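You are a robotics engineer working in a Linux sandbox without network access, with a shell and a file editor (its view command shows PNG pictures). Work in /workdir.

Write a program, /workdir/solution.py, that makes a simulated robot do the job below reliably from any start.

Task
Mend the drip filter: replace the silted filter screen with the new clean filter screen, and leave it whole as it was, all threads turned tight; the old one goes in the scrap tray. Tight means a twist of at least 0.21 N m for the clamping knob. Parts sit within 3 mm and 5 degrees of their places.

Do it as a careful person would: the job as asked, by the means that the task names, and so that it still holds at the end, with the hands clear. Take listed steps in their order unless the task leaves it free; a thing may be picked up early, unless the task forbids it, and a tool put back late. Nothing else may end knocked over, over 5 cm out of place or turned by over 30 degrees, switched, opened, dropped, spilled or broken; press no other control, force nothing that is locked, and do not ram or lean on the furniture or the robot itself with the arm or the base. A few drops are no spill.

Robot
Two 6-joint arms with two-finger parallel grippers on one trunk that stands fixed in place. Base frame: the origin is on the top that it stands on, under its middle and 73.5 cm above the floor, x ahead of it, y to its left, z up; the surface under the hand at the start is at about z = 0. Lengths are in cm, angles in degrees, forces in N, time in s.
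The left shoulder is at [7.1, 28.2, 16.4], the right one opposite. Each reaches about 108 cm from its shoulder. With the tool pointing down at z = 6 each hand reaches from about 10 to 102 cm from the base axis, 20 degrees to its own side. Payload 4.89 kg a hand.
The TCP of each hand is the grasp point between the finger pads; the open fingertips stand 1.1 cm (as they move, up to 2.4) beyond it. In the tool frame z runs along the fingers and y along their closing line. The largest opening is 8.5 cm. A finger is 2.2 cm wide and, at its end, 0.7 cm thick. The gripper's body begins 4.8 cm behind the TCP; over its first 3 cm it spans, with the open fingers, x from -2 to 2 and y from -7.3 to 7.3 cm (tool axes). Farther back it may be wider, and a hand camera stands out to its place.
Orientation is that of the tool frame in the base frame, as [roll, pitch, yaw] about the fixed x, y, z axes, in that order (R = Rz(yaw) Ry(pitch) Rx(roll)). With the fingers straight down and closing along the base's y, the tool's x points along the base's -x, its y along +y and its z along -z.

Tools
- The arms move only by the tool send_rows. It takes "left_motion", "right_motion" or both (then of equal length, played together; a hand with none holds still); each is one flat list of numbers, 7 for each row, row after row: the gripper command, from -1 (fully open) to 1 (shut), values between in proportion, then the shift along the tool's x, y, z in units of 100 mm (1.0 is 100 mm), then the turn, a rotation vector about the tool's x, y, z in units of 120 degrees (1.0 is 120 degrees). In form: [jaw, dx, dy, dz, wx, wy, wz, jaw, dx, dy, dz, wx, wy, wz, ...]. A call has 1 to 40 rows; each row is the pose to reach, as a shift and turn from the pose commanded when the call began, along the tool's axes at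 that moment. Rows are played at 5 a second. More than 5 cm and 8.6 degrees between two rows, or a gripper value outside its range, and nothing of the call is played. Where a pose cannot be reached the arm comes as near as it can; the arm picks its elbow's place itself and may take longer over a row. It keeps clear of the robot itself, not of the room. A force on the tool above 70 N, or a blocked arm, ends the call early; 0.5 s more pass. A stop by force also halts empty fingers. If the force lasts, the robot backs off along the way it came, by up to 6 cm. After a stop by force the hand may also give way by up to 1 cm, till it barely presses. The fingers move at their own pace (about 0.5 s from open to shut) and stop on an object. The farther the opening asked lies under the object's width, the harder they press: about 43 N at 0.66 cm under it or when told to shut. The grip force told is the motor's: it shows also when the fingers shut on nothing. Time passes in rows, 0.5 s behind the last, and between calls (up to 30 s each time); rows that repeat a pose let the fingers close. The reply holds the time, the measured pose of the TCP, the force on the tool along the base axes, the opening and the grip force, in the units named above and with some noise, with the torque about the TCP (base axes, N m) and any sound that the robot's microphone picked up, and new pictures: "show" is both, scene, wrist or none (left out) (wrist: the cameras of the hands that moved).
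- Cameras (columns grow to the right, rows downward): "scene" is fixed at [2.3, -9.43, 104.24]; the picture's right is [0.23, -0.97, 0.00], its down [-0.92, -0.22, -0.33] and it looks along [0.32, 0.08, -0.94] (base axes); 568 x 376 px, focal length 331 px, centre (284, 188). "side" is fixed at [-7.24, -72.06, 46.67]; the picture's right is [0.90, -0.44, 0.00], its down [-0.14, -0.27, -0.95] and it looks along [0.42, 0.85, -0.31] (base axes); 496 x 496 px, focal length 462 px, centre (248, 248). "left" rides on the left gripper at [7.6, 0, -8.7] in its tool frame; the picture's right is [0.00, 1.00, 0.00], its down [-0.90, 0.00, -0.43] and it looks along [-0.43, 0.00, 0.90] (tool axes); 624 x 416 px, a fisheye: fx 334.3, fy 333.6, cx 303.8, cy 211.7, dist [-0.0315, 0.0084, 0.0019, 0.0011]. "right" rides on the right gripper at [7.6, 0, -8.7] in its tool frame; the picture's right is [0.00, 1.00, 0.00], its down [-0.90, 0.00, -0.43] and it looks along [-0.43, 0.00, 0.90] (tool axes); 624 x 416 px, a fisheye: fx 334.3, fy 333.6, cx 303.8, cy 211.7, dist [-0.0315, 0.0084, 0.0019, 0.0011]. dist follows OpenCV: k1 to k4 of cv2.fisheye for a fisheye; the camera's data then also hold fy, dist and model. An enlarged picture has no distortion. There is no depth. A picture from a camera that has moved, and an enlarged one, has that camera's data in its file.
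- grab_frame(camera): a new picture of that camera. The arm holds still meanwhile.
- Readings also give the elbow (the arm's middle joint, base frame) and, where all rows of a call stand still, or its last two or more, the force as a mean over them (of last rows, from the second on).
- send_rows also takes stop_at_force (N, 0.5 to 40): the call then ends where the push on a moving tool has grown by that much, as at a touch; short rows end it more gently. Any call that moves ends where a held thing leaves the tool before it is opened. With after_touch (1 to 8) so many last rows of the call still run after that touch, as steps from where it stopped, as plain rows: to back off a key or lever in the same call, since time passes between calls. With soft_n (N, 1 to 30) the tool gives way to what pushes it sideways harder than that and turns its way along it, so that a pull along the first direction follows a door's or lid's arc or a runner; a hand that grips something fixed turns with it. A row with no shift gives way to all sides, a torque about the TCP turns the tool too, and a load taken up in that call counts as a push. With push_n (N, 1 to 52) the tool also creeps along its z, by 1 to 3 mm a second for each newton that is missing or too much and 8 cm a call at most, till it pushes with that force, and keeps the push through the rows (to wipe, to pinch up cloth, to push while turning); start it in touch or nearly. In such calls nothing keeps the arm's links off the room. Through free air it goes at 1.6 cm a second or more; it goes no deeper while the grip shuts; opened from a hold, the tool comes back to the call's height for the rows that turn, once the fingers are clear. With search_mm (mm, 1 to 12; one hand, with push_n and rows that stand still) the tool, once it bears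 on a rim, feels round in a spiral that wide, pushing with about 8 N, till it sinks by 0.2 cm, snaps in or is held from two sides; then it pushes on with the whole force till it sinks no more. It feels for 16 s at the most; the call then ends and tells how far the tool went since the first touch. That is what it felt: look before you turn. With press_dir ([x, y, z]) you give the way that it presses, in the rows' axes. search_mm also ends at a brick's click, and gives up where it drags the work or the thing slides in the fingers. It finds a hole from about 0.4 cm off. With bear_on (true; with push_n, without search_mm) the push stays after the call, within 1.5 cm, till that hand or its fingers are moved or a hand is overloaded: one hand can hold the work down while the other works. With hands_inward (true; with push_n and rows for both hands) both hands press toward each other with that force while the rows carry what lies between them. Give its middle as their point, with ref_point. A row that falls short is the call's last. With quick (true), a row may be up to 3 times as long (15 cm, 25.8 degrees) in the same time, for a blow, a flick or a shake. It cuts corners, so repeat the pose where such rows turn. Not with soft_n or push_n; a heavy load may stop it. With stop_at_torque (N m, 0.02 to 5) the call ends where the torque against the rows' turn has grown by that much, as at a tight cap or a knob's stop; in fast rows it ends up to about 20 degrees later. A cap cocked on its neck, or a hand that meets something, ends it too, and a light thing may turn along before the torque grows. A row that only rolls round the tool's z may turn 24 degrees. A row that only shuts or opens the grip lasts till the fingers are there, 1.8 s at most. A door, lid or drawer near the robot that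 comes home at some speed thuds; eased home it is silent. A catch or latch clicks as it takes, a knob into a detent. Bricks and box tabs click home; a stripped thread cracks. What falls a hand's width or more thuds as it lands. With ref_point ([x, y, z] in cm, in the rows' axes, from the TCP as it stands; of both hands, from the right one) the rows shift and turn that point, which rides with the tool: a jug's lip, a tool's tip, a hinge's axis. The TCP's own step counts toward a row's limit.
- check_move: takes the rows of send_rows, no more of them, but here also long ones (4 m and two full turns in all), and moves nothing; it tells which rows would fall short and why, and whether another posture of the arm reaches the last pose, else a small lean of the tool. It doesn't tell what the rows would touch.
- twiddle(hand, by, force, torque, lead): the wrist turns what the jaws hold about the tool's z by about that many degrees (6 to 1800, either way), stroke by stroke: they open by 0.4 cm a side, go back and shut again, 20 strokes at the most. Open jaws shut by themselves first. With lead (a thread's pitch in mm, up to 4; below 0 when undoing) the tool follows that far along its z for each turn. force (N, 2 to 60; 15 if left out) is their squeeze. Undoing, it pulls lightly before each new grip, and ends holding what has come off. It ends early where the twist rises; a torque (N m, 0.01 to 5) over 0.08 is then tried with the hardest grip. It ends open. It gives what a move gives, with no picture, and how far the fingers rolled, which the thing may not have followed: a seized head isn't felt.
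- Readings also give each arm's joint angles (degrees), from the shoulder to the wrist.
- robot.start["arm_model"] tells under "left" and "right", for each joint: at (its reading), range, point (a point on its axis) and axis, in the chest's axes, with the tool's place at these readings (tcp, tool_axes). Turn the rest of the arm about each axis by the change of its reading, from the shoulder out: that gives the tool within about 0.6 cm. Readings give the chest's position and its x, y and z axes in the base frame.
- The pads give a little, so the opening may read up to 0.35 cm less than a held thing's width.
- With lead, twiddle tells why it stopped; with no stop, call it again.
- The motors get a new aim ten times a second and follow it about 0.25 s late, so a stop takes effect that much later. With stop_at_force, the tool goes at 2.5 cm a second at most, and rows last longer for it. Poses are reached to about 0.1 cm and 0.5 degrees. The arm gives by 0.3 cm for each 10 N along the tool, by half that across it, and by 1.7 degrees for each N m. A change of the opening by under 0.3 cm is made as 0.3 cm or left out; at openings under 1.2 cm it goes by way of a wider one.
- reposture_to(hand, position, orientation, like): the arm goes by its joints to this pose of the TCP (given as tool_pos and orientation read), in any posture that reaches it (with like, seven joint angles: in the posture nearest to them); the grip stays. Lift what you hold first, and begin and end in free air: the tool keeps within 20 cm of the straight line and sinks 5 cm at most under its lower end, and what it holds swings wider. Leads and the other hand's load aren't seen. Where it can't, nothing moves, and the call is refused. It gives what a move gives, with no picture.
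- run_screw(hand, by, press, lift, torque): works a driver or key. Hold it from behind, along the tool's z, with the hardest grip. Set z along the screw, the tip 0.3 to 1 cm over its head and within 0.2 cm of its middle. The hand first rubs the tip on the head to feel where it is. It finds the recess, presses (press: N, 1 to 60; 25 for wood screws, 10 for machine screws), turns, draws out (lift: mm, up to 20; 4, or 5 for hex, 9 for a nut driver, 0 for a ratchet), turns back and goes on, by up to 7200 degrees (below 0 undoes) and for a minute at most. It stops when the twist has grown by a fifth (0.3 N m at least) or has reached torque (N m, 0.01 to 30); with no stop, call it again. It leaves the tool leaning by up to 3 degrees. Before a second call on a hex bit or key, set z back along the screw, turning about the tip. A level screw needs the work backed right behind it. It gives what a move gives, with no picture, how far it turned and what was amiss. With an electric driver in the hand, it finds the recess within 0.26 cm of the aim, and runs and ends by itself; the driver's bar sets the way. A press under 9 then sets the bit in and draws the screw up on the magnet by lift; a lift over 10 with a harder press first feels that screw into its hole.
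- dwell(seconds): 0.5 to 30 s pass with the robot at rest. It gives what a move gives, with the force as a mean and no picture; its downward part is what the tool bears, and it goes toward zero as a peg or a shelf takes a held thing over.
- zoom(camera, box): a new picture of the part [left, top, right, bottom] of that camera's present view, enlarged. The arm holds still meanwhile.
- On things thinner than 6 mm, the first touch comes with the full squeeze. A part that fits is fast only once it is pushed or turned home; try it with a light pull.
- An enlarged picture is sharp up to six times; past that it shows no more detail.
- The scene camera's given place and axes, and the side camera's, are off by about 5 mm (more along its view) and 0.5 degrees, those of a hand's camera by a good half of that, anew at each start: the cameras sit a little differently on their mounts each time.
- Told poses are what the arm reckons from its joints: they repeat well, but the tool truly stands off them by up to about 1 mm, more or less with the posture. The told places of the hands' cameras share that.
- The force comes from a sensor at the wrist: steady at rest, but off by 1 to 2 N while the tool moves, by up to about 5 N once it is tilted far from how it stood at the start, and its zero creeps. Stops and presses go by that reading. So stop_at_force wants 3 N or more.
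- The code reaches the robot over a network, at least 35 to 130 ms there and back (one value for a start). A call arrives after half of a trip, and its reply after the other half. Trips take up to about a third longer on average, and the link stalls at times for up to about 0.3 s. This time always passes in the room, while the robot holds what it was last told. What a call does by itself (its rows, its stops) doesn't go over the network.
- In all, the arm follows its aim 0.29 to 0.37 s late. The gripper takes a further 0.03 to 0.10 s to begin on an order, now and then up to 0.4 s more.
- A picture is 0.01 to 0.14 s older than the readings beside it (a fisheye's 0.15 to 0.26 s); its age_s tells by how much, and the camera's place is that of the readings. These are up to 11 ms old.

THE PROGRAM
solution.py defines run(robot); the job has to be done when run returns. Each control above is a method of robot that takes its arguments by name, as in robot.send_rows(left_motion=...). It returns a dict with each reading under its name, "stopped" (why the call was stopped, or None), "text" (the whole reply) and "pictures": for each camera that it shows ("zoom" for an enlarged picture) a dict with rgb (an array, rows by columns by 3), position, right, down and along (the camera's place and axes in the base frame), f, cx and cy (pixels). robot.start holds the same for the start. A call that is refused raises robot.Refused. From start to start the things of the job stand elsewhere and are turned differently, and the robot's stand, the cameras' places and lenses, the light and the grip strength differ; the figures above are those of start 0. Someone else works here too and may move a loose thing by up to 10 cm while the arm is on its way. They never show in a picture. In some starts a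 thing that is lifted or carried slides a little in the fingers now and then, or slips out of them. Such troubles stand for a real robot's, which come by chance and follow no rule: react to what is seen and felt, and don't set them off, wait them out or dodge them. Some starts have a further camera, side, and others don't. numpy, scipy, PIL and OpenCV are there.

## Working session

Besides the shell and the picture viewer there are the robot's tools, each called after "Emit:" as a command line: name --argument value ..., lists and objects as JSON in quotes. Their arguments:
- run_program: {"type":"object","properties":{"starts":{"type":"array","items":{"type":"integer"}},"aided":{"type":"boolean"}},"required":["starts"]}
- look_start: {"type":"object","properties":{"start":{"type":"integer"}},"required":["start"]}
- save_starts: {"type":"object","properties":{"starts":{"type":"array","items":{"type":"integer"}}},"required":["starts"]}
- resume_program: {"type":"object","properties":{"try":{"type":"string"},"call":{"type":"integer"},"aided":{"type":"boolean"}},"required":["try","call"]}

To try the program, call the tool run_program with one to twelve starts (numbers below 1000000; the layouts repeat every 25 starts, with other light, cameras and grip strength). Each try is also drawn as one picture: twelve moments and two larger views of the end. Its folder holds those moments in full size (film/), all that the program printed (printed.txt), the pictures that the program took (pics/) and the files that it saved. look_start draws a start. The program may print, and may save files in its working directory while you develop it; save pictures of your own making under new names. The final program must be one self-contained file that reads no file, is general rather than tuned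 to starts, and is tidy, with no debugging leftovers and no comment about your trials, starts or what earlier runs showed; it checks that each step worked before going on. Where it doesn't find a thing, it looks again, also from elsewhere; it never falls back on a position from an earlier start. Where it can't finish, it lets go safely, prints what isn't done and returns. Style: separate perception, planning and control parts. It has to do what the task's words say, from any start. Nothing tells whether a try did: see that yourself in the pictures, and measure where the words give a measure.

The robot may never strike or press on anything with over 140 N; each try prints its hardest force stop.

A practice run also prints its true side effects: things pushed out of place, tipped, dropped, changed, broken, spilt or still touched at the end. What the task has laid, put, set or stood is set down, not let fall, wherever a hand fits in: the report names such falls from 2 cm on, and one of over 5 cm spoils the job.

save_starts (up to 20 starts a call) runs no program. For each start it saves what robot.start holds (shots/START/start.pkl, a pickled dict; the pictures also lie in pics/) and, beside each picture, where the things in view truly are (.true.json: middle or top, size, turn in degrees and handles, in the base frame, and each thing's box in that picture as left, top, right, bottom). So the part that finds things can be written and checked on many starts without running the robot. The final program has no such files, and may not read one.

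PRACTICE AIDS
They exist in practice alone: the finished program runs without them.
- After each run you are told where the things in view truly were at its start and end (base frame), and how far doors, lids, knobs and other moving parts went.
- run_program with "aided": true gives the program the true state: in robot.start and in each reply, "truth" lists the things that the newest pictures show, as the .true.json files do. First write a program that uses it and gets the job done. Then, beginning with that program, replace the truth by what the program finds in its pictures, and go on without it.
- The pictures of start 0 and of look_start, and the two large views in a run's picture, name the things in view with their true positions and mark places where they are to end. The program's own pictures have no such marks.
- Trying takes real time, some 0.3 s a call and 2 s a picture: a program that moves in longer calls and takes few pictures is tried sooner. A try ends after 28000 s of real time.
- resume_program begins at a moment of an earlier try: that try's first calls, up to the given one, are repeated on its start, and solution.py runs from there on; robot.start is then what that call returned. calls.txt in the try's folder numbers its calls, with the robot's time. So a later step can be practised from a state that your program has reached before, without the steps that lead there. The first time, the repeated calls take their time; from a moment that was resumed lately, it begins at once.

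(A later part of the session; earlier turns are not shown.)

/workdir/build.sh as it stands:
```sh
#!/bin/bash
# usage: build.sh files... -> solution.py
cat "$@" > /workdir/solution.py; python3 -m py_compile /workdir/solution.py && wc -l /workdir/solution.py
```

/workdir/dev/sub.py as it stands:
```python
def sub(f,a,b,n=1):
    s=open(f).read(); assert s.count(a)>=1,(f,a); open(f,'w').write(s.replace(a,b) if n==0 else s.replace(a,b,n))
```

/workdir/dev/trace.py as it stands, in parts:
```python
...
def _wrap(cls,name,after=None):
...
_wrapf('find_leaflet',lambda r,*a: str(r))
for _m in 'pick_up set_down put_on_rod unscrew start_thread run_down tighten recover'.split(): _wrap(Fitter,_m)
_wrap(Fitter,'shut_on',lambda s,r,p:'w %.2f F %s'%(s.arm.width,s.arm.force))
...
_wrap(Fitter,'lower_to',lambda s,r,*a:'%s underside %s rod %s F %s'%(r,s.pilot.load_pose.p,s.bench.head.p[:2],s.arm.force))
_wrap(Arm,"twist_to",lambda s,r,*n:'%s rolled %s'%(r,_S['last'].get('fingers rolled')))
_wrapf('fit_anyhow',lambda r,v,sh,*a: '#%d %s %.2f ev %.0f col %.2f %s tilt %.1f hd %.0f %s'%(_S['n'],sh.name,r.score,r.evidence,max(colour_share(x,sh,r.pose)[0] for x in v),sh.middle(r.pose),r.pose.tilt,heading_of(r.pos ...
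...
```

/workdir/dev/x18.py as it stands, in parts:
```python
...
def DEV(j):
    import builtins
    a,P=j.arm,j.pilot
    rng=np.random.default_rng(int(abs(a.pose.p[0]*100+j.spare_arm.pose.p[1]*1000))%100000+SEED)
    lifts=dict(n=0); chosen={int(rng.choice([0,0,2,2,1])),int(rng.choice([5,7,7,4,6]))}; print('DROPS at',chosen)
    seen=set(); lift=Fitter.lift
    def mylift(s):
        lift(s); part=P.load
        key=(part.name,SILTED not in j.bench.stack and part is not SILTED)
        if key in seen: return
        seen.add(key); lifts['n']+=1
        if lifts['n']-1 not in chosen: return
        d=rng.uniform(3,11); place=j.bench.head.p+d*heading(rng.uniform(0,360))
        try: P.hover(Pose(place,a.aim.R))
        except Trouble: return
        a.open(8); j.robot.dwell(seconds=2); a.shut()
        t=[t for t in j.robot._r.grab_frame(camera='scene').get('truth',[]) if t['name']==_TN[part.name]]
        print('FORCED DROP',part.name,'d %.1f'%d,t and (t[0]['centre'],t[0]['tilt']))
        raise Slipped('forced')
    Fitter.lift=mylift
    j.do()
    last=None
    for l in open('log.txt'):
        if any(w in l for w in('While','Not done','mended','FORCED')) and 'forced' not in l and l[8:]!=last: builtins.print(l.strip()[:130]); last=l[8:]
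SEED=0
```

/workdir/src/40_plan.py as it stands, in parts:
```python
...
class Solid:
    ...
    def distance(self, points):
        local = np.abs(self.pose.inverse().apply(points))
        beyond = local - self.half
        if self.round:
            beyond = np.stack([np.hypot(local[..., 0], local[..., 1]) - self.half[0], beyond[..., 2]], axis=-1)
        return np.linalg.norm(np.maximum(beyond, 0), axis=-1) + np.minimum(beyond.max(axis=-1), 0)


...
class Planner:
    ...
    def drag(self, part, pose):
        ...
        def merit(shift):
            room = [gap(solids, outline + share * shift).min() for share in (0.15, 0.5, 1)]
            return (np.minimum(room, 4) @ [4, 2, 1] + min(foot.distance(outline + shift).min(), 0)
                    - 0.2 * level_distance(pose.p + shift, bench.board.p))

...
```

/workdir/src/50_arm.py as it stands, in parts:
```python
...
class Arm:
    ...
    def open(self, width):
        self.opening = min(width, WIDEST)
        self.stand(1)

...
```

```bash
cd /workdir; python3 - <<'EOF'
exec(open('dev/sub.py').read())
sub('src/40_plan.py','''+ min(foot.distance(outline + shift).min(), 0)''','''+ 3 * min(foot.distance(outline + shift).min(), 0)''')
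sub('dev/trace.py',"'pick_up set_down","'draw_out pick_up set_down")
sub('dev/trace.py','''_wrap(Arm,"twist_to"''','''_wrap(Arm,"drag",lambda s,r,*n:'%s by %s F %s'%(s.pose.p,n[0],s.force))
_wrap(Arm,"twist_to"''')
sub('dev/x18.py',"'FORCED'))","'FORCED',' drag '))")
EOF
python3 dev/cases.py | grep drag; ./build.sh src/*.py dev/trace.py dev/x18.py; awk 'length>125' src/*.py
```

```text
drag 13 [37.3   1.98  6.03] yaw -90 swing [45.  0.  0.] shift [ 2.25 -3.9   0.  ] in head [3.83 4.23 2.1 ] [0.08 4.5  0.  ] room 0.52 0.3s
drag 21b there is no room for the hand
drag 19 [32.95 18.85  5.84] yaw 45 swing [-32.  32.   0.] shift [-2.25  3.9   0.  ] in head [-0.5  -6.63  1.31] [-0.08 -4.5   0.  ] room 1.75 0.3s
drag 14 [17.46 26.67  9.02] yaw -30 swing [12. 22.  0.] shift [ 1.16 -4.35  0.  ] in head [  4.42 -12.8    3.7 ] [2.71 3.59 0.  ] room 6.86 0.1s
2007 /workdir/solution.py
```

Emit:
run_program --starts '[23,13,14,19,21,22,24,5]' --aided true

```text
start 23: the program ran to its end; ended at 1071 s after 610 calls; force stops 0; side effects: none; picture: runs/056_start23/film.png
truly, at the start (base frame, cm): filter head middle [36.9, 21.0, 9.4], turned -43.0 degrees; clean filter screen middle [28.1, 3.4, 4.9], turned -58.0 degrees; filter housing middle [36.9, 21.0, 11.6], turned -43.0 degrees; clamping knob middle [36.9, 21.0, 17.5], turned -43.0 degrees; filter scrap top [41.9, -16.1, 1.3], turned -89.0 degrees; basil seed tin lid middle [66.0, 59.2, 1.8], turned 95.0 degrees; basil seed tin middle [66.0, 59.2, 1.0], turned 95.0 degrees; drip filter leaflet middle [64.3, -6.8, 13.3], turned -90.0 degrees; filter parts board middle [34.3, 14.8, 0.5], turned -89.0 degrees; scrap tray middle [41.9, -16.1, 2.2], turned -89.0 degrees
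truly, at the end (base frame, cm): filter head middle [36.9, 21.1, 9.4], turned -43.0 degrees; clean filter screen middle [36.9, 21.1, 10.4], turned -64.0 degrees; filter housing middle [36.9, 21.1, 11.5], turned -44.0 degrees; clamping knob middle [36.9, 21.1, 17.5], turned 71.0 degrees; silted filter screen middle [41.9, -16.2, 5.3], turned -44.0 degrees; filter scrap top [41.9, -16.1, 1.3], turned -89.0 degrees; filter parts board middle [34.3, 14.8, 0.5], turned -89.0 degrees
158.6  FORCED DROP clamping knob d 6.0 ([36.1, 15.1, 2.9], 0)
321.9 While trying to take off the clamping knob: the hand cannot get to [35.6 14.2  4.6] that way: the fingers met something.
345.7   drag [34.08 10.38  4.68] by [-2.25 -3.9   0.  ] F [ 0.  -0.3  0.4]
345.7 While trying to take off the clamping knob: there is no room for the hand.
770.3  FORCED DROP clamping knob d 6.6 ([11.9, 18.8, 0.8], 0)
1070.5 The filter is mended.

start 13: the program ran to its end; ended at 914 s after 554 calls; force stops 1, the hardest at 70 N; side effects: none; picture: runs/056_start13/film.png
truly, at the start (base frame, cm): filter head middle [38.4, 8.5, 9.4], turned -149.0 degrees; clean filter screen middle [21.1, -6.6, 4.9], turned 153.0 degrees; filter housing middle [38.4, 8.5, 11.6], turned -149.0 degrees; clamping knob middle [38.4, 8.5, 17.5], turned -149.0 degrees; filter scrap top [41.9, -27.4, 1.3], turned -91.0 degrees; drip filter leaflet middle [64.6, -9.3, 13.3], turned -89.0 degrees; scrap tray middle [41.9, -27.4, 2.2], turned -91.0 degrees; basil seed tin lid middle [66.0, 54.2, 1.8], turned 95.0 degrees; basil seed tin middle [66.0, 54.2, 1.0], turned 95.0 degrees
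truly, at the end (base frame, cm): filter head middle [38.4, 8.5, 9.4], turned -149.0 degrees; clean filter screen middle [38.3, 8.6, 10.4], turned 153.0 degrees; filter housing middle [38.4, 8.5, 11.5], turned -148.0 degrees; clamping knob middle [38.4, 8.5, 17.5], turned 58.0 degrees; silted filter screen middle [41.8, -27.5, 5.3], turned -149.0 degrees; filter scrap top [41.9, -27.4, 1.3], turned -91.0 degrees
159.5  FORCED DROP clamping knob d 5.7 ([37.2, 3.0, 2.9], 0)
211.6   drag [39.7  -1.81  4.7 ] by [ 2.25 -3.9   0.  ] F [ 0.3 -2.1 -0.9]
211.6 While trying to take off the clamping knob: there is no room for the hand.
602.9  FORCED DROP clamping knob d 7.8 ([36.8, 16.3, 1.7], 0)
643.0 While trying to screw the clamping knob tight: the hand cannot get to [36.8 16.2  6. ] that way: stopped in row 7 (left hand
913.5 The filter is mended.

start 14: the program ran to its end; ended at 1013 s after 667 calls; force stops 0; side effects: none; picture: runs/056_start14/film.png
truly, at the start (base frame, cm): filter head middle [32.7, 17.8, 9.4], turned -128.0 degrees; clean filter screen middle [29.6, -10.5, 4.9], turned -13.0 degrees; filter housing middle [32.7, 17.8, 11.6], turned -128.0 degrees; clamping knob middle [32.7, 17.8, 17.5], turned -128.0 degrees; filter scrap top [18.9, -5.7, 1.3], turned -9.0 degrees; drip filter leaflet middle [61.5, 3.0, 13.3], turned -91.0 degrees; filter parts board middle [31.6, 14.4, 0.5], turned -90.0 degrees; scrap tray middle [18.9, -5.7, 2.2], turned -9.0 degrees
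truly, at the end (base frame, cm): filter head middle [32.7, 17.9, 9.4], turned -128.0 degrees; clean filter screen middle [32.7, 17.8, 10.4], turned -13.0 degrees; filter housing middle [32.7, 17.8, 11.5], turned 21.0 degrees; clamping knob middle [32.7, 17.9, 17.5], turned -125.0 degrees; silted filter screen middle [18.9, -5.8, 5.3], turned -129.0 degrees; filter scrap top [19.0, -5.7, 1.3], turned -9.0 degrees; filter parts board middle [31.6, 14.4, 0.5], turned -90.0 degrees; drip filter leaflet middle [61.5, 3.0, 13.3], turned -91.0 degrees
229.6  FORCED DROP pressure cone d 3.5 ([34.1, 10.9, 2.9], 180)
338.2 While trying to take off the pressure cone: nothing bore the pressure cone where it was to stand.
584.9  FORCED DROP housing d 4.7 ([19.7, 26.8, 3.7], 90)
772.0 While trying to screw the clamping knob tight: the clamping knob is not between the fingers.
1012.9 The filter is mended.

start 19: the program ran to its end; ended at 1010 s after 558 calls; force stops 0; side effects: none; picture: runs/056_start19/film.png
truly, at the start (base frame, cm): filter head middle [35.5, 12.0, 9.4], turned -149.0 degrees; clean filter screen middle [19.0, -12.8, 4.9], turned 65.0 degrees; filter housing middle [35.5, 12.0, 11.6], turned -149.0 degrees; clamping knob middle [35.5, 12.0, 17.5], turned -149.0 degrees; filter scrap top [39.1, -18.2, 1.3], turned -91.0 degrees; drip filter leaflet middle [63.9, -7.2, 13.3], turned -89.0 degrees; scrap tray middle [39.1, -18.2, 2.2], turned -91.0 degrees
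truly, at the end (base frame, cm): filter head middle [35.5, 12.0, 9.4], turned -149.0 degrees; clean filter screen middle [35.5, 12.0, 10.4], turned 53.0 degrees; filter housing middle [35.6, 12.0, 11.5], turned -149.0 degrees; clamping knob middle [35.5, 12.0, 17.5], turned -108.0 degrees; silted filter screen middle [39.0, -18.4, 5.3], turned -143.0 degrees; filter scrap top [39.1, -18.2, 1.3], turned -91.0 degrees; filter parts board middle [32.9, 13.0, 0.5], turned -91.0 degrees
154.4  FORCED DROP clamping knob d 7.0 ([32.3, 18.3, 2.0], 22)
202.5   drag [30.76 22.86  4.61] by [-2.25  3.9   0.  ] F [ 0.6 -0.1 -1.2]
202.5 While trying to take off the clamping knob: there is no room for the hand.
619.1  FORCED DROP clamping knob d 10.7 ([29.8, 3.6, 2.9], 0)
1010.0 The filter is mended.

start 21: the program ran to its end; ended at 2553 s after 1220 calls; force stops 0; side effects: none; picture: runs/056_start21/film.png
truly, at the start (base frame, cm): filter head middle [34.6, 20.0, 9.4], turned -53.0 degrees; clean filter screen middle [19.1, 3.5, 4.9], turned 115.0 degrees; filter housing middle [34.6, 20.0, 11.6], turned -53.0 degrees; clamping knob middle [34.6, 20.0, 17.5], turned -53.0 degrees; filter scrap top [40.1, -19.5, 1.3], turned -92.0 degrees; basil seed tin lid middle [66.0, 59.2, 1.8], turned 95.0 degrees; filter parts board middle [34.1, 11.7, 0.5], turned -92.0 degrees; drip filter leaflet middle [64.3, -6.8, 13.3], turned -90.0 degrees; basil seed tin middle [66.0, 59.2, 1.0], turned 95.0 degrees; scrap tray middle [40.1, -19.5, 2.2], turned -92.0 degrees
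truly, at the end (base frame, cm): filter head middle [34.6, 20.0, 9.4], turned -53.0 degrees; clean filter screen middle [19.1, 3.5, 4.9], turned 115.0 degrees; filter housing middle [34.7, 19.9, 11.6], turned -53.0 degrees; clamping knob middle [-5.9, 5.2, 1.6], turned -2.0 degrees; filter scrap top [40.1, -19.6, 1.3], turned -92.0 degrees; filter parts board middle [34.1, 11.7, 0.5], turned -92.0 degrees
161.5  FORCED DROP clamping knob d 3.6 ([-5.9, 5.2, 1.6], 90)
417.8 While trying to take off the clamping knob: the clamping knob was not found.
2553.0 Not done: take off the clamping knob; take off the housing; take off the pressure cone; put the silted screen in the scrap

start 22: the program ran to its end; ended at 509 s after 305 calls; force stops 0; side effects: none; picture: runs/056_start22/film.png
truly, at the start (base frame, cm): filter head middle [38.0, 3.9, 9.4], turned -90.0 degrees; clean filter screen middle [27.4, 5.6, 4.9], turned 15.0 degrees; filter housing middle [38.0, 3.9, 11.6], turned -90.0 degrees; clamping knob middle [38.0, 3.9, 17.5], turned -90.0 degrees; filter scrap top [41.6, -16.5, 1.3], turned -89.0 degrees; drip filter leaflet middle [63.9, -1.2, 13.3], turned -91.0 degrees; scrap tray middle [41.6, -16.5, 2.2], turned -89.0 degrees; filter parts board middle [34.2, 14.4, 0.5], turned -89.0 degrees
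truly, at the end (base frame, cm): filter head middle [38.0, 3.9, 9.4], turned -90.0 degrees; clean filter screen middle [27.5, 5.6, 4.9], turned 15.0 degrees; filter housing middle [38.0, 3.9, 11.6], turned -90.0 degrees; clamping knob middle [41.9, 26.8, 2.5], turned -60.0 degrees; filter scrap top [41.6, -16.5, 1.3], turned -89.0 degrees; filter parts board middle [34.2, 14.4, 0.5], turned -89.0 degrees
146.5  FORCED DROP clamping knob d 6.7 ([46.3, 4.2, 2.5], 90)
198.3   drag [45.23  8.59  5.5 ] by [-1.16  4.35  0.  ] F [-1.5 -0.8 -0.4]
198.3 While trying to take off the clamping knob: there is no room for the hand.
271.0 While trying to take off the clamping knob: the hand cannot get to [ 22.8 -14.5   8.6] that way.
322.7 While trying to take off the clamping knob: the fingers did not shut on the clamping knob.
508.7 Not done: take off the clamping knob; take off the housing; take off the pressure cone; put the silted screen in the scrap t

start 24: the program ran to its end; ended at 1548 s after 854 calls; force stops 0; side effects: none; picture: runs/056_start24/film.png
truly, at the start (base frame, cm): filter head middle [30.9, 7.0, 9.4], turned -94.0 degrees; clean filter screen middle [20.0, -5.6, 4.9], turned 64.0 degrees; filter housing middle [30.9, 7.0, 11.6], turned -94.0 degrees; clamping knob middle [30.9, 7.0, 17.5], turned -94.0 degrees; filter scrap top [42.6, -20.1, 1.3], turned -89.0 degrees; scrap tray middle [42.6, -20.1, 2.2], turned -89.0 degrees; drip filter leaflet middle [64.3, -6.8, 13.3], turned -90.0 degrees
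truly, at the end (base frame, cm): filter head middle [30.9, 7.0, 9.4], turned -94.0 degrees; clean filter screen middle [30.9, 7.0, 10.4], turned 64.0 degrees; filter housing middle [30.9, 6.9, 11.6], turned -93.0 degrees; clamping knob middle [6.7, -0.2, 1.6], turned -31.0 degrees; silted filter screen middle [39.4, -17.3, 5.3], turned -93.0 degrees; filter scrap top [39.4, -17.2, 1.3], turned -91.0 degrees; filter parts board middle [35.2, 10.8, 0.5], turned -89.0 degrees
147.3  FORCED DROP clamping knob d 3.8 ([12.7, 20.3, 0.8], 0)
556.8  FORCED DROP clamping knob d 5.0 ([6.7, -0.2, 1.6], 90)
658.3 While trying to screw the clamping knob tight: there is no room for the hand.
1172.6 While trying to screw the clamping knob tight: the clamping knob was not found.
1437.9   drag [ 35.1  -13.33   4.56] by [-3.18  3.18  0.  ] F [ 0.5 -0.8  2.2]
1437.9 While trying to screw the clamping knob tight: there is no room for the hand.
1460.9 While trying to screw the clamping knob tight: the clamping knob is no longer where it was.
1547.5 Not done: screw the clamping knob tight; see that the silted screen is still in the tray

start 5: the program ran to its end; ended at 702 s after 428 calls; force stops 0; side effects: none; picture: runs/056_start5/film.png
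truly, at the start (base frame, cm): filter head middle [34.2, 12.0, 9.4], turned -64.0 degrees; clean filter screen middle [18.9, -15.8, 4.9], turned -33.0 degrees; filter housing middle [34.2, 12.0, 11.6], turned -64.0 degrees; clamping knob middle [34.2, 12.0, 17.5], turned -64.0 degrees; filter scrap top [42.2, -22.3, 1.3], turned -89.0 degrees; drip filter leaflet middle [64.9, -7.7, 13.3], turned -90.0 degrees; scrap tray middle [42.2, -22.3, 2.2], turned -89.0 degrees
truly, at the end (base frame, cm): filter head middle [34.1, 12.1, 9.4], turned -64.0 degrees; clean filter screen middle [34.1, 12.1, 10.4], turned -45.0 degrees; filter housing middle [34.1, 12.1, 11.5], turned -65.0 degrees; clamping knob middle [34.1, 12.1, 17.5], turned 28.0 degrees; silted filter screen middle [42.0, -22.5, 5.3], turned -64.0 degrees; filter scrap top [42.2, -22.3, 1.3], turned -89.0 degrees; filter parts board middle [34.6, 8.5, 0.5], turned -89.0 degrees
144.1  FORCED DROP clamping knob d 4.3 ([20.4, 8.0, 1.7], 0)
357.3  FORCED DROP clean screen d 10.4 ([39.5, 20.8, 4.9], 0)
701.6 The filter is mended.
```

```bash
cd /workdir && cp dev/solution_050.py solution.py && ls src dev runs | tail -80 && wc -l src/*.py && cat build.sh
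```

```text
044_start830
044_start831
044_start832
044_start833
044_start834
044_start835
045_start831
046_start713
046_start717
046_start824
046_start825
046_start827
046_start829
046_start830
046_start831
046_start833
046_start835
047_start830
048_start0
049_start1
049_start10
049_start2
049_start3
049_start4
049_start6
049_start7
049_start8
049_start830
049_start9
050_start900
050_start901
050_start902
050_start903
050_start904
050_start905
050_start906
050_start907
050_start908
050_start909
050_start910
050_start911
051_start12
051_start17
051_start20
051_start23
051_start903
051_start907
051_start909
051_start910
052_start23
053_start23
054_start11
054_start12
054_start13
054_start14
054_start15
054_start16
054_start18
054_start19
054_start21
054_start23
055_start0
056_start13
056_start14
056_start19
056_start21
056_start22
056_start23
056_start24
056_start5

src:
10_geometry.py
20_vision.py
30_things.py
40_plan.py
50_arm.py
60_scout.py
70_job.py
80_run.py
  217 src/10_geometry.py
  257 src/20_vision.py
  226 src/30_things.py
  420 src/40_plan.py
  196 src/50_arm.py
  197 src/60_scout.py
  317 src/70_job.py
   88 src/80_run.py
 1918 total
#!/bin/bash
# usage: build.sh files... -> solution.py
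cat "$@" > /workdir/solution.py; python3 -m py_compile /workdir/solution.py && wc -l /workdir/solution.py
```

```bash
cd /workdir && cat src/10_geometry.py src/20_vision.py
```

```text
"""Replaces the screen of a drip filter.

The filter is a stack on a threaded rod: screen, pressure cone, housing, clamping knob.
The left arm takes the stack apart, lays the silted screen in the scrap tray, builds the
stack up again round the clean screen and tightens the knob. Lengths are in cm.
"""
import contextlib
import itertools
from dataclasses import dataclass, field, replace

import cv2
import numpy as np
from scipy.optimize import least_squares
from scipy.spatial.transform import Rotation

# ======================================================================================
# Geometry, and what is known of the parts
# ======================================================================================

UP = np.array([0.0, 0.0, 1.0])
UPRIGHT = 30.0  # a part that tilts less than this counts as standing


class Trouble(Exception):
    """A step that did not work."""


class OutOfReach(Trouble):
    """The arm cannot take a pose."""

    def __init__(self, pose, why=None):
        super().__init__(f"the hand cannot get to {np.round(pose.p, 1)} that way" + (f": {why}" if why else ""))
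        self.pose = pose


class NoRoom(Trouble):
    """None of the poses that would serve leaves room for the hand."""


class Slipped(Trouble):
    """The held part has left the fingers."""


def unit(v):
    v = np.asarray(v, float)
    return v / np.maximum(np.linalg.norm(v, axis=-1, keepdims=True), 1e-9)


def rotation(degrees_vector):
    return Rotation.from_rotvec(np.asarray(degrees_vector, float), degrees=True).as_matrix()


def rotation_vector(matrix):
    return Rotation.from_matrix(matrix).as_rotvec(degrees=True)


def rotation_onto(a, b):
    """The least rotation that takes the direction a to the direction b."""
    normal = np.cross(a, b)
    if np.linalg.norm(normal) < 1e-9:
        return np.eye(3) if np.dot(a, b) > 0 else rotation(180 * unit(np.cross(a, [0.6, 0.8, 0.1])))
    return rotation(unit(normal) * angle_between(a, b))


def angle_between(a, b):
    return float(np.degrees(np.arccos(np.clip(np.dot(unit(a), unit(b)), -1, 1))))


def heading(degrees):
    return np.array([np.cos(np.radians(degrees)), np.sin(np.radians(degrees)), 0.0])


def heading_of(v):
    return float(np.degrees(np.arctan2(v[1], v[0])))


def at_height(point, z):
    return np.array([point[0], point[1], z], float)


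def level_distance(a, b):
    return float(np.hypot(a[0] - b[0], a[1] - b[1]))


@dataclass
class Pose:
    p: np.ndarray
    R: np.ndarray = field(default_factory=lambda: np.eye(3))

    def __matmul__(self, other):
        return Pose(self.p + self.R @ other.p, self.R @ other.R)

    def inverse(self):
        return Pose(-self.R.T @ self.p, self.R.T)

    def apply(self, points):
        return np.asarray(points, float) @ self.R.T + self.p

    def shifted(self, shift):
        return Pose(self.p + np.asarray(shift, float), self.R)

    def turned(self, matrix, about):
        return Pose(about + matrix @ (self.p - about), matrix @ self.R)

    def toward(self, other, share):
        turn = rotation_vector(self.R.T @ other.R)
        return Pose(self.p + share * (other.p - self.p), self.R @ rotation(share * turn))

    def turn_to(self, other):
        return float(np.linalg.norm(rotation_vector(self.R.T @ other.R)))

    @property
    def axis(self):
        return self.R[:, 2]

    @property
    def tilt(self):
        return angle_between(self.axis, UP)


@dataclass(eq=False)
class Shape:
    """A round part. Its frame stands at the middle of its underside, z along its axis."""
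    name: str
    colour: str
    profile: tuple      # its outside, as (radius, height) from the bottom up
    rims: tuple         # circular edges that show in pictures, as (radius, height)
    bore: float = 0.0
    seat: float = 0.0   # height of its underside when it is in its place
    grip: float = 0.0   # how far over its underside the TCP holds it from above
    pinch: float = 0.0  # how far over its underside it is pinched when it has fallen over
    lobes: float = 0.0  # relative depth of six lobes round the outside

    @property
    def height(self):
        return self.profile[-1][1]

    @property
    def radius(self):
        return max(r for r, _ in self.profile)

    @property
    def is_long(self):
        return self.height > 2 * self.radius

    def middle(self, pose):
        return pose.apply([0, 0, self.height / 2])

    def top(self, pose):
        return pose.apply([0, 0, self.height])

    def posed(self, middle, axis, spin=0.0):
        R = rotation_onto(UP, unit(axis)) @ rotation(spin * UP)
        return Pose(np.asarray(middle, float) - R[:, 2] * self.height / 2, R)

    def flipped(self, pose):
        return pose.turned(rotation(180 * pose.R[:, 0]), self.middle(pose))

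    def wall(self, heights):
        return np.interp(heights, [h for _, h in self.profile], [r for r, _ in self.profile])

    def lobed(self, radius, angles):
        return radius * (1 + self.lobes * np.cos(6 * angles) * (radius > self.radius / 1.5))

    def ring(self, radius, height, angles):
        r = self.lobed(radius, angles)
        return np.stack([r * np.cos(angles), r * np.sin(angles), height + 0 * angles], axis=1)

    def outline(self, count=24):
        angles = np.linspace(0, 2 * np.pi, count, endpoint=False)
        return np.concatenate([self.ring(r, h, angles) for r, h in self.profile])

    def edges(self, eye, count=72):
        """Points on the rims, and on the flanks if the eye looks from the side; and the edges' directions."""
        angles = (np.arange(count) + 0.5) * 2 * np.pi / count
        points = np.concatenate([self.ring(r, h, angles) for r, h in self.rims])
        directions = unit(np.concatenate([self.ring(r, h, angles + 0.01) for r, h in self.rims]) - points)
        off_axis = np.hypot(eye[0], eye[1])
        if self.lobes or off_axis < max(abs(eye[2] - self.height / 2), 2 * self.radius):
            return points, directions
        heights = np.repeat(np.linspace(0.1, self.height - 0.1, int(5 * self.height)), 2)
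        grazing = np.arctan2(eye[1], eye[0]) + np.resize([-1, 1], len(heights)) * np.arccos(self.radius / off_axis)
        flanks, ahead = (self.ring(self.wall(h), h, grazing) for h in (heights, heights + 0.01))
        return np.concatenate([points, flanks]), np.concatenate([directions, unit(ahead - flanks)])

    def contains(self, points, skin=0.015):
        r, h = np.hypot(points[..., 0], points[..., 1]), points[..., 2]
        wall = self.lobed(self.wall(h), np.arctan2(points[..., 1], points[..., 0])) if self.lobes else self.wall(h)
        return (h > skin) & (h < self.height - skin) & (r < wall - skin) & (r > self.bore + skin)


KNOB = Shape("clamping knob", "orange", ((1.045, 0), (1.045, 0.37), (1.712, 0.38), (1.69, 1.48), (1.612, 1.6)),
             ((0.434, 1.6), (1.612, 1.6), (1.712, 0.38), (1.045, 0), (0.517, 0)),
             bore=0.434, seat=16.7, grip=2.55, pinch=0.75, lobes=0.107)
HOUSING = Shape("housing", "grey", ((2.796, 0), (2.812, 9.89), (2.408, 10.3)),
                ((0.473, 10.3), (2.408, 10.3), (2.812, 9.89), (2.796, 0), (2.48, 0)),
                bore=0.473, seat=6.4, grip=8.2, pinch=7.6)
CONE = Shape("pressure cone", "yellow", ((1.703, 0), (1.703, 0.896), (1.102, 1.6)),
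             ((0.463, 1.6), (1.102, 1.6), (1.703, 0.896), (1.703, 0), (0.62, 0)),
             bore=0.463, seat=14.4, grip=2.5, pinch=0.5)
CLEAN, SILTED = (Shape(name, colour,
                       ((1.79, 0), (1.79, 1.165), (1.70, 1.17), (1.70, 6.83), (1.794, 6.835), (1.80, 7.94), (1.76, 8)),
                       ((0.459, 8), (1.80, 7.94), (1.794, 6.835), (1.79, 1.165), (1.79, 0), (0.615, 0), (0.459, 0)),
                       bore=0.459, seat=6.4, grip=7.5, pinch=6.0)
                 for name, colour in (("clean screen", "blue"), ("silted screen", "brown")))
ROD = Shape("rod", "pale", ((0.39, 0), (0.39, 11.41), (0.30, 11.5)), ((0.30, 11.5), (0.39, 11.41)), seat=6.4)
CUP = Shape("cup of the filter head", "grey", ((3.4, 0), (3.4, 1.5)), ((3.4, 1.5), (2.95, 1.5)), bore=2.95, seat=6.4)
KNOB_BORE = replace(KNOB, rims=KNOB.rims[:1])

ROD_TIP = ROD.seat + ROD.height
PITCH = 0.125
BOARD_TOP, PLATE_TOP, TRAY_FLOOR, TRAY_RIM = 0.9, 2.1, 1.3, 3.4
BOARD_HALF, PLATE_HALF, TRAY_HALF = np.array([43.0, 17.0]), np.array([10.5, 5.5]), np.array([6.5, 5.5])
PIPE_HEIGHT, PIPE_REACH, COLLAR_PLACE, COLLAR_RADIUS = 4.3, 11.4, 7.2, 1.7
LEAFLET_WIDTH = 42.0


# ======================================================================================
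# Perception: cameras and the fitting of shapes to edges
# ======================================================================================


FAINT_EDGE = 10.0
CUT_OFF_RGB = (250, 250, 235)  # from here on a channel may be over-exposed
WOOD_RGB = np.array([205.0, 175.0, 113.0])
COLOURS = {  # ranges of hue, saturation and value, once the board's wood shows as WOOD_RGB
    "wood": [((31, 68), (0.17, 0.68), (0.35, 2))],
    "green": [((78, 170), (0.10, 0.6), (0.25, 2))],
    "blue": [((195, 245), (0.25, 2), (0.12, 2))],
    "red": [((-20, 12), (0.45, 2), (0.2, 2))],
    "orange": [((11, 30), (0.4, 2), (0.42, 2)), ((11, 41), (0.68, 2), (0.5, 2))],
    "yellow": [((43, 66), (0.7, 2), (0.3, 2)), ((51, 68), (0.36, 2), (0.72, 2))],
    "brown": [((5, 42), (0.4, 2), (-1, 0.42)), ((15, 34), (0.5, 2), (-1, 0.64))],
    "grey": [((-90, 330), (-1, 0.11), (-1, 2)), ((-90, 70), (-1, 0.24), (-1, 2)), ((180, 330), (-1, 0.26), (-1, 2)),
             ((-90, 70), (-1, 0.5), (-1, 0.45))],
    "pale": [((-90, 330), (-1, 0.11), (0.45, 2)), ((-90, 70), (-1, 0.18), (0.45, 2)), ((180, 330), (-1, 0.22), (0.45, 2))],
}


def camera_pose(picture):
    axes = np.array([picture["right"], picture["down"], picture["along"]], float).T
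    return Pose(np.array(picture["position"], float), Rotation.from_matrix(axes).as_matrix())


class View:
    """A picture with its camera. `mount` is the true camera's pose in the told one's frame."""

    def __init__(self, picture, mount=None, gain=1.0):
        self.picture, self.mount, self.gain = picture, mount, gain
        self.rgb = picture["rgb"]
        self.told = camera_pose(picture)
        self.pose = self.told if mount is None else self.told @ mount
        self.focal = np.array([picture["f"], picture.get("fy", picture["f"])], float)
        self.centre = np.array([picture["cx"], picture["cy"]], float)
        self.dist = np.array(picture["dist"], float) if picture.get("model") == "fisheye" else None
        self.size = np.array(self.rgb.shape[1::-1])
        self.smooth = cv2.GaussianBlur(self.rgb.astype(np.float32), (0, 0), 1.0)
        self._tensors, self._colours = {}, {}

    def shrunk(self, factor):
        """The same view with fewer pixels."""
        rgb = cv2.resize(self.rgb, None, fx=factor, fy=factor, interpolation=cv2.INTER_AREA)
        (f, fy), (cx, cy) = self.focal * factor, (self.centre + 0.5) * factor - 0.5
        return View({**self.picture, "rgb": rgb, "f": f, "fy": fy, "cx": cx, "cy": cy}, self.mount, self.gain)

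    def _bend(self, angle):
        return angle * (1 + sum(k * angle ** (2 * i + 2) for i, k in enumerate(self.dist)))

    def project(self, points, pose=None):
        pose = pose or self.pose
        q = (np.asarray(points, float) - pose.p) @ pose.R
        if self.dist is None:
            flat = q[..., :2] / np.maximum(q[..., 2:], 0.1)
        else:
            r = np.maximum(np.linalg.norm(q[..., :2], axis=-1, keepdims=True), 1e-9)
            flat = q[..., :2] / r * self._bend(np.minimum(np.arctan2(r, q[..., 2:]), 1.5))
        return self.centre + self.focal * flat

    def rays(self, pixels):
        flat = (np.asarray(pixels, float) - self.centre) / self.focal
        r = np.maximum(np.linalg.norm(flat, axis=-1, keepdims=True), 1e-9)
        if self.dist is None:
            angle = np.arctan(r)
        else:
            table = np.linspace(0, 1.5, 600)
            angle = np.interp(r, self._bend(table), table)
        return np.concatenate([flat / r * np.sin(angle), np.cos(angle)], axis=-1) @ self.pose.R.T

    def on_level(self, pixels, z):
        rays = self.rays(pixels)
        return self.pose.p + rays * (z - self.pose.p[2]) / np.minimum(rays[..., 2:], -1e-3)

    def shows(self, pixels, margin=3):
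        return np.all((pixels >= margin) & (pixels < self.size - margin), axis=-1)

    def scale_at(self, point):
        """Pixels per cm at a point."""
        return self.focal[0] / np.linalg.norm(point - self.pose.p)

    def edge_tensor(self, blur):
        """The direction of the colour gradient as (cos 2a, sin 2a), fading where it is faint."""
        if blur not in self._tensors:
            dx, dy = (cv2.Scharr(self.smooth, cv2.CV_32F, *order) / 32 for order in ((1, 0), (0, 1)))
            xx, yy, xy = (cv2.GaussianBlur((a * b).sum(axis=2), (0, 0), blur)
                          for a, b in ((dx, dx), (dy, dy), (dx, dy)))
            self._tensors[blur] = np.dstack([xx - yy, 2 * xy]) / (xx + yy + FAINT_EDGE / blur)[..., None]
        return self._tensors[blur]

    def balanced(self):
        """The colours after the gain. An over-exposed red or green is taken to be as in wood, or else as in white."""
        (red, green, blue), cut_off = np.moveaxis(self.smooth * self.gain, 2, 0), self.smooth > CUT_OFF_RGB
        red_ratio, green_ratio = (np.where(cut_off[..., 2], 1, ratio) for ratio in WOOD_RGB[:2] / WOOD_RGB[1:])
        wood_green = green_ratio * blue
        green = np.maximum(green, cut_off[..., 1] * wood_green)
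        red = np.maximum(red, cut_off[..., 0] * red_ratio * np.minimum(green, wood_green))
        return np.dstack([red, green, blue]).astype(np.float32)

    def colour(self, name):
        """For each pixel, how well it matches a named colour, from 0 to 1."""
        if name not in self._colours:
            hsv = cv2.cvtColor(self.balanced() / 255, cv2.COLOR_RGB2HSV)
            hsv[..., 0] = (hsv[..., 0] + 60) % 360 - 60
            depths = [np.minimum(hsv - low, high - hsv) for low, high in np.transpose(COLOURS[name], (0, 2, 1))]
            matches = np.clip(0.5 + np.array(depths) / (5, 0.08, 0.1), 0, 1).prod(axis=-1)
            self._colours[name] = matches.max(axis=0).astype(np.float32)
        return self._colours[name]


def sample(image, pixels):
    pixels = np.asarray(pixels, np.float32)
    grid = pixels.reshape(len(pixels), -1, 2)
    values = cv2.remap(image, grid[..., 0], grid[..., 1], cv2.INTER_LINEAR, borderMode=cv2.BORDER_CONSTANT)
    return values.reshape(pixels.shape[:-1] + image.shape[2:])


def unhidden(points, eye, solids):
    """Which points the eye sees past the solids, given as (shape, pose)."""
    steps = np.geomspace(0.05, 11.0, 28)
    along = points[:, None] + steps[None, :, None] * unit(eye - points)[:, None]
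    seen = np.ones(len(points), bool)
    for shape, pose in solids:
        seen &= ~shape.contains(pose.inverse().apply(along)).any(axis=1)
    return seen


def seen_edges(view, shape, pose, others=()):
    """The shape's edge points that show in a view: in its frame, as pixels, and their normals."""
    local, directions = shape.edges(pose.inverse().apply(view.pose.p))
    points = pose.apply(local)
    pixels = view.project(points)
    along = (view.project(pose.apply(local + 0.01 * directions)) - pixels) / 0.01
    keep = view.shows(pixels) & (np.linalg.norm(along, axis=1) > 0.35 * view.scale_at(shape.middle(pose)))
    keep[keep] = unhidden(points[keep], view.pose.p, [(shape, pose), *others])
    return local[keep], pixels[keep], unit(np.stack([along[keep, 1], -along[keep, 0]], axis=1))


def edge_agreement(view, pixels, normals, blur):
    """For each pixel: near 1 on an edge that runs as expected, 0 on none, -1 on one across."""
    expected = np.stack([normals[:, 0] ** 2 - normals[:, 1] ** 2, 2 * normals[:, 0] * normals[:, 1]], axis=1)
    return (sample(view.edge_tensor(blur), pixels) * expected).sum(axis=-1)


def snap_to_edges(view, pixels, normals, reach):
    """The edges found along the normals, and how far to trust each."""
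    offsets = np.arange(-reach - 1, reach + 1.01, 0.5)
    colours = sample(view.smooth, pixels[:, None] + offsets[None, :, None] * normals[:, None])
    slope = np.linalg.norm(colours[:, 2:] - colours[:, :-2], axis=2)
    offsets = offsets[2:-2]
    before, here, after = slope[:, :-2], slope[:, 1:-1], slope[:, 2:]
    merit = np.sqrt(here) * np.exp(-0.5 * (offsets / reach) ** 2) * ((here > before) & (here >= after))
    pick = (np.arange(len(pixels)), merit.argmax(axis=1))
    bend = np.minimum(before[pick] - 2 * here[pick] + after[pick], -1e-6)
    offset = offsets[pick[1]] + 0.25 * np.clip((before[pick] - after[pick]) / bend, -1, 1)
    found = pixels + offset[:, None] * normals
    trust = np.minimum(here[pick] / 8, 1) * (merit[pick] > 0)
    return found, trust * np.clip(edge_agreement(view, found, normals, 1.0) * 2, 0, 1)


@dataclass
class Fit:
    pose: Pose
    score: float = 0.0  # the share of the expected edge points that lie where the pose puts them
    count: int = 0      # how many such points are expected

    @property
    def evidence(self):
        return (self.score - 0.45) * self.count


def nudged(shape, pose, change):
    """The pose after a shift along the base's axes and a turn about the shape's own."""
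    return pose.turned(rotation(pose.R @ change[3:]), shape.middle(pose)).shifted(change[:3])


def scored(views, shape, pose, others=()):
    hits = []
    for view in views:
        _, pixels, normals = seen_edges(view, shape, pose, others)
        if len(pixels) < 30:
            return Fit(pose)
        found, trust = snap_to_edges(view, pixels, normals, 4)
        slack = max(1.2, 0.025 * view.scale_at(shape.middle(pose)))
        hits.extend(trust * np.exp(-0.5 * (np.linalg.norm(found - pixels, axis=1) / slack) ** 2))
    return Fit(pose, float(np.mean(hits)), len(hits))


def refine(views, shape, pose, freedom, others=(), reaches=(10, 6, 4, 3)):
    """Draws a pose onto the edges. `freedom` holds how far each of its six numbers may be off."""
    freedom = np.asarray(freedom, float)
    first, change = pose, np.zeros(6)
    for reach in reaches:
        terms = []
        for view in views:
            local, pixels, normals = seen_edges(view, shape, pose, others)
            if len(local) < 30:
                return Fit(pose)
            terms.append((view, local, normals, *snap_to_edges(view, pixels, normals, reach)))

        def misfit(scaled):
            trial = nudged(shape, first, scaled * freedom)
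            gaps = [((view.project(trial.apply(local)) - found) * normals).sum(axis=1) * trust
                    for view, local, normals, found, trust in terms]
            gaps = np.concatenate(gaps) / (reach / 4)
            return np.concatenate([np.sign(gaps) * np.sqrt(np.log1p(gaps ** 2)), 2 * scaled])

        change = least_squares(misfit, change, max_nfev=8).x
        pose = nudged(shape, first, change * freedom)
    return scored(views, shape, pose, others)


def agreement(view, shape, pose, shifts, others=(), blur=3.0):
    """How well the edges in a view agree with the pose, after each of many small shifts."""
    local, _, normals = seen_edges(view, shape, pose, others)
    if len(local) < 30:
        return np.full(len(shifts), -1.0)
    return edge_agreement(view, view.project(pose.apply(local) + shifts[:, None]), normals, blur).mean(axis=1)


def colour_share(view, shape, pose, shifts=np.zeros((1, 3))):
    """How much of the shape's two ends has the shape's colour, after each of the shifts."""
    angles = np.linspace(0, 2 * np.pi, 8, endpoint=False)
    ends = np.concatenate([shape.ring(0.55 * shape.radius, h, angles) for h in (0.3, shape.height - 0.3)])
    return sample(view.colour(shape.colour), view.project(pose.apply(ends) + shifts[:, None])).mean(axis=1)


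def peaks(places, scores, count, apart, least=-np.inf):
    """The indices of the best scores at places that lie apart."""
    scores, found = scores.copy(), []
    while len(found) < count and scores.max() > least:
        found.append(int(scores.argmax()))
        scores[np.linalg.norm(places - places[found[-1]], axis=1) < apart] = -np.inf
    return found


def best_of(candidates, count):
    """The poses of the best of some (merit, pose)."""
    return [pose for _, pose in sorted(candidates, key=lambda candidate: -candidate[0])[:count]]


def shift_grid(first, second, half, step):
    steps = np.arange(-half, half + step / 2, step)
    return np.array([a * np.asarray(first) + b * np.asarray(second) for a in steps for b in steps])


def best_fit(view, shape, guesses, shifts, freedom, others=(), tries=3):
    """The best fit near any of the guesses."""
    candidates = []
    for guess in guesses:
        merits = agreement(view, shape, guess, shifts, others)
        candidates += [(merits[i], guess.shifted(shifts[i])) for i in peaks(shifts, merits, 2, 0.25)]
    return max((refine([view], shape, pose, freedom, others) for pose in best_of(candidates, tries)),
               key=lambda fit: fit.score)
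```

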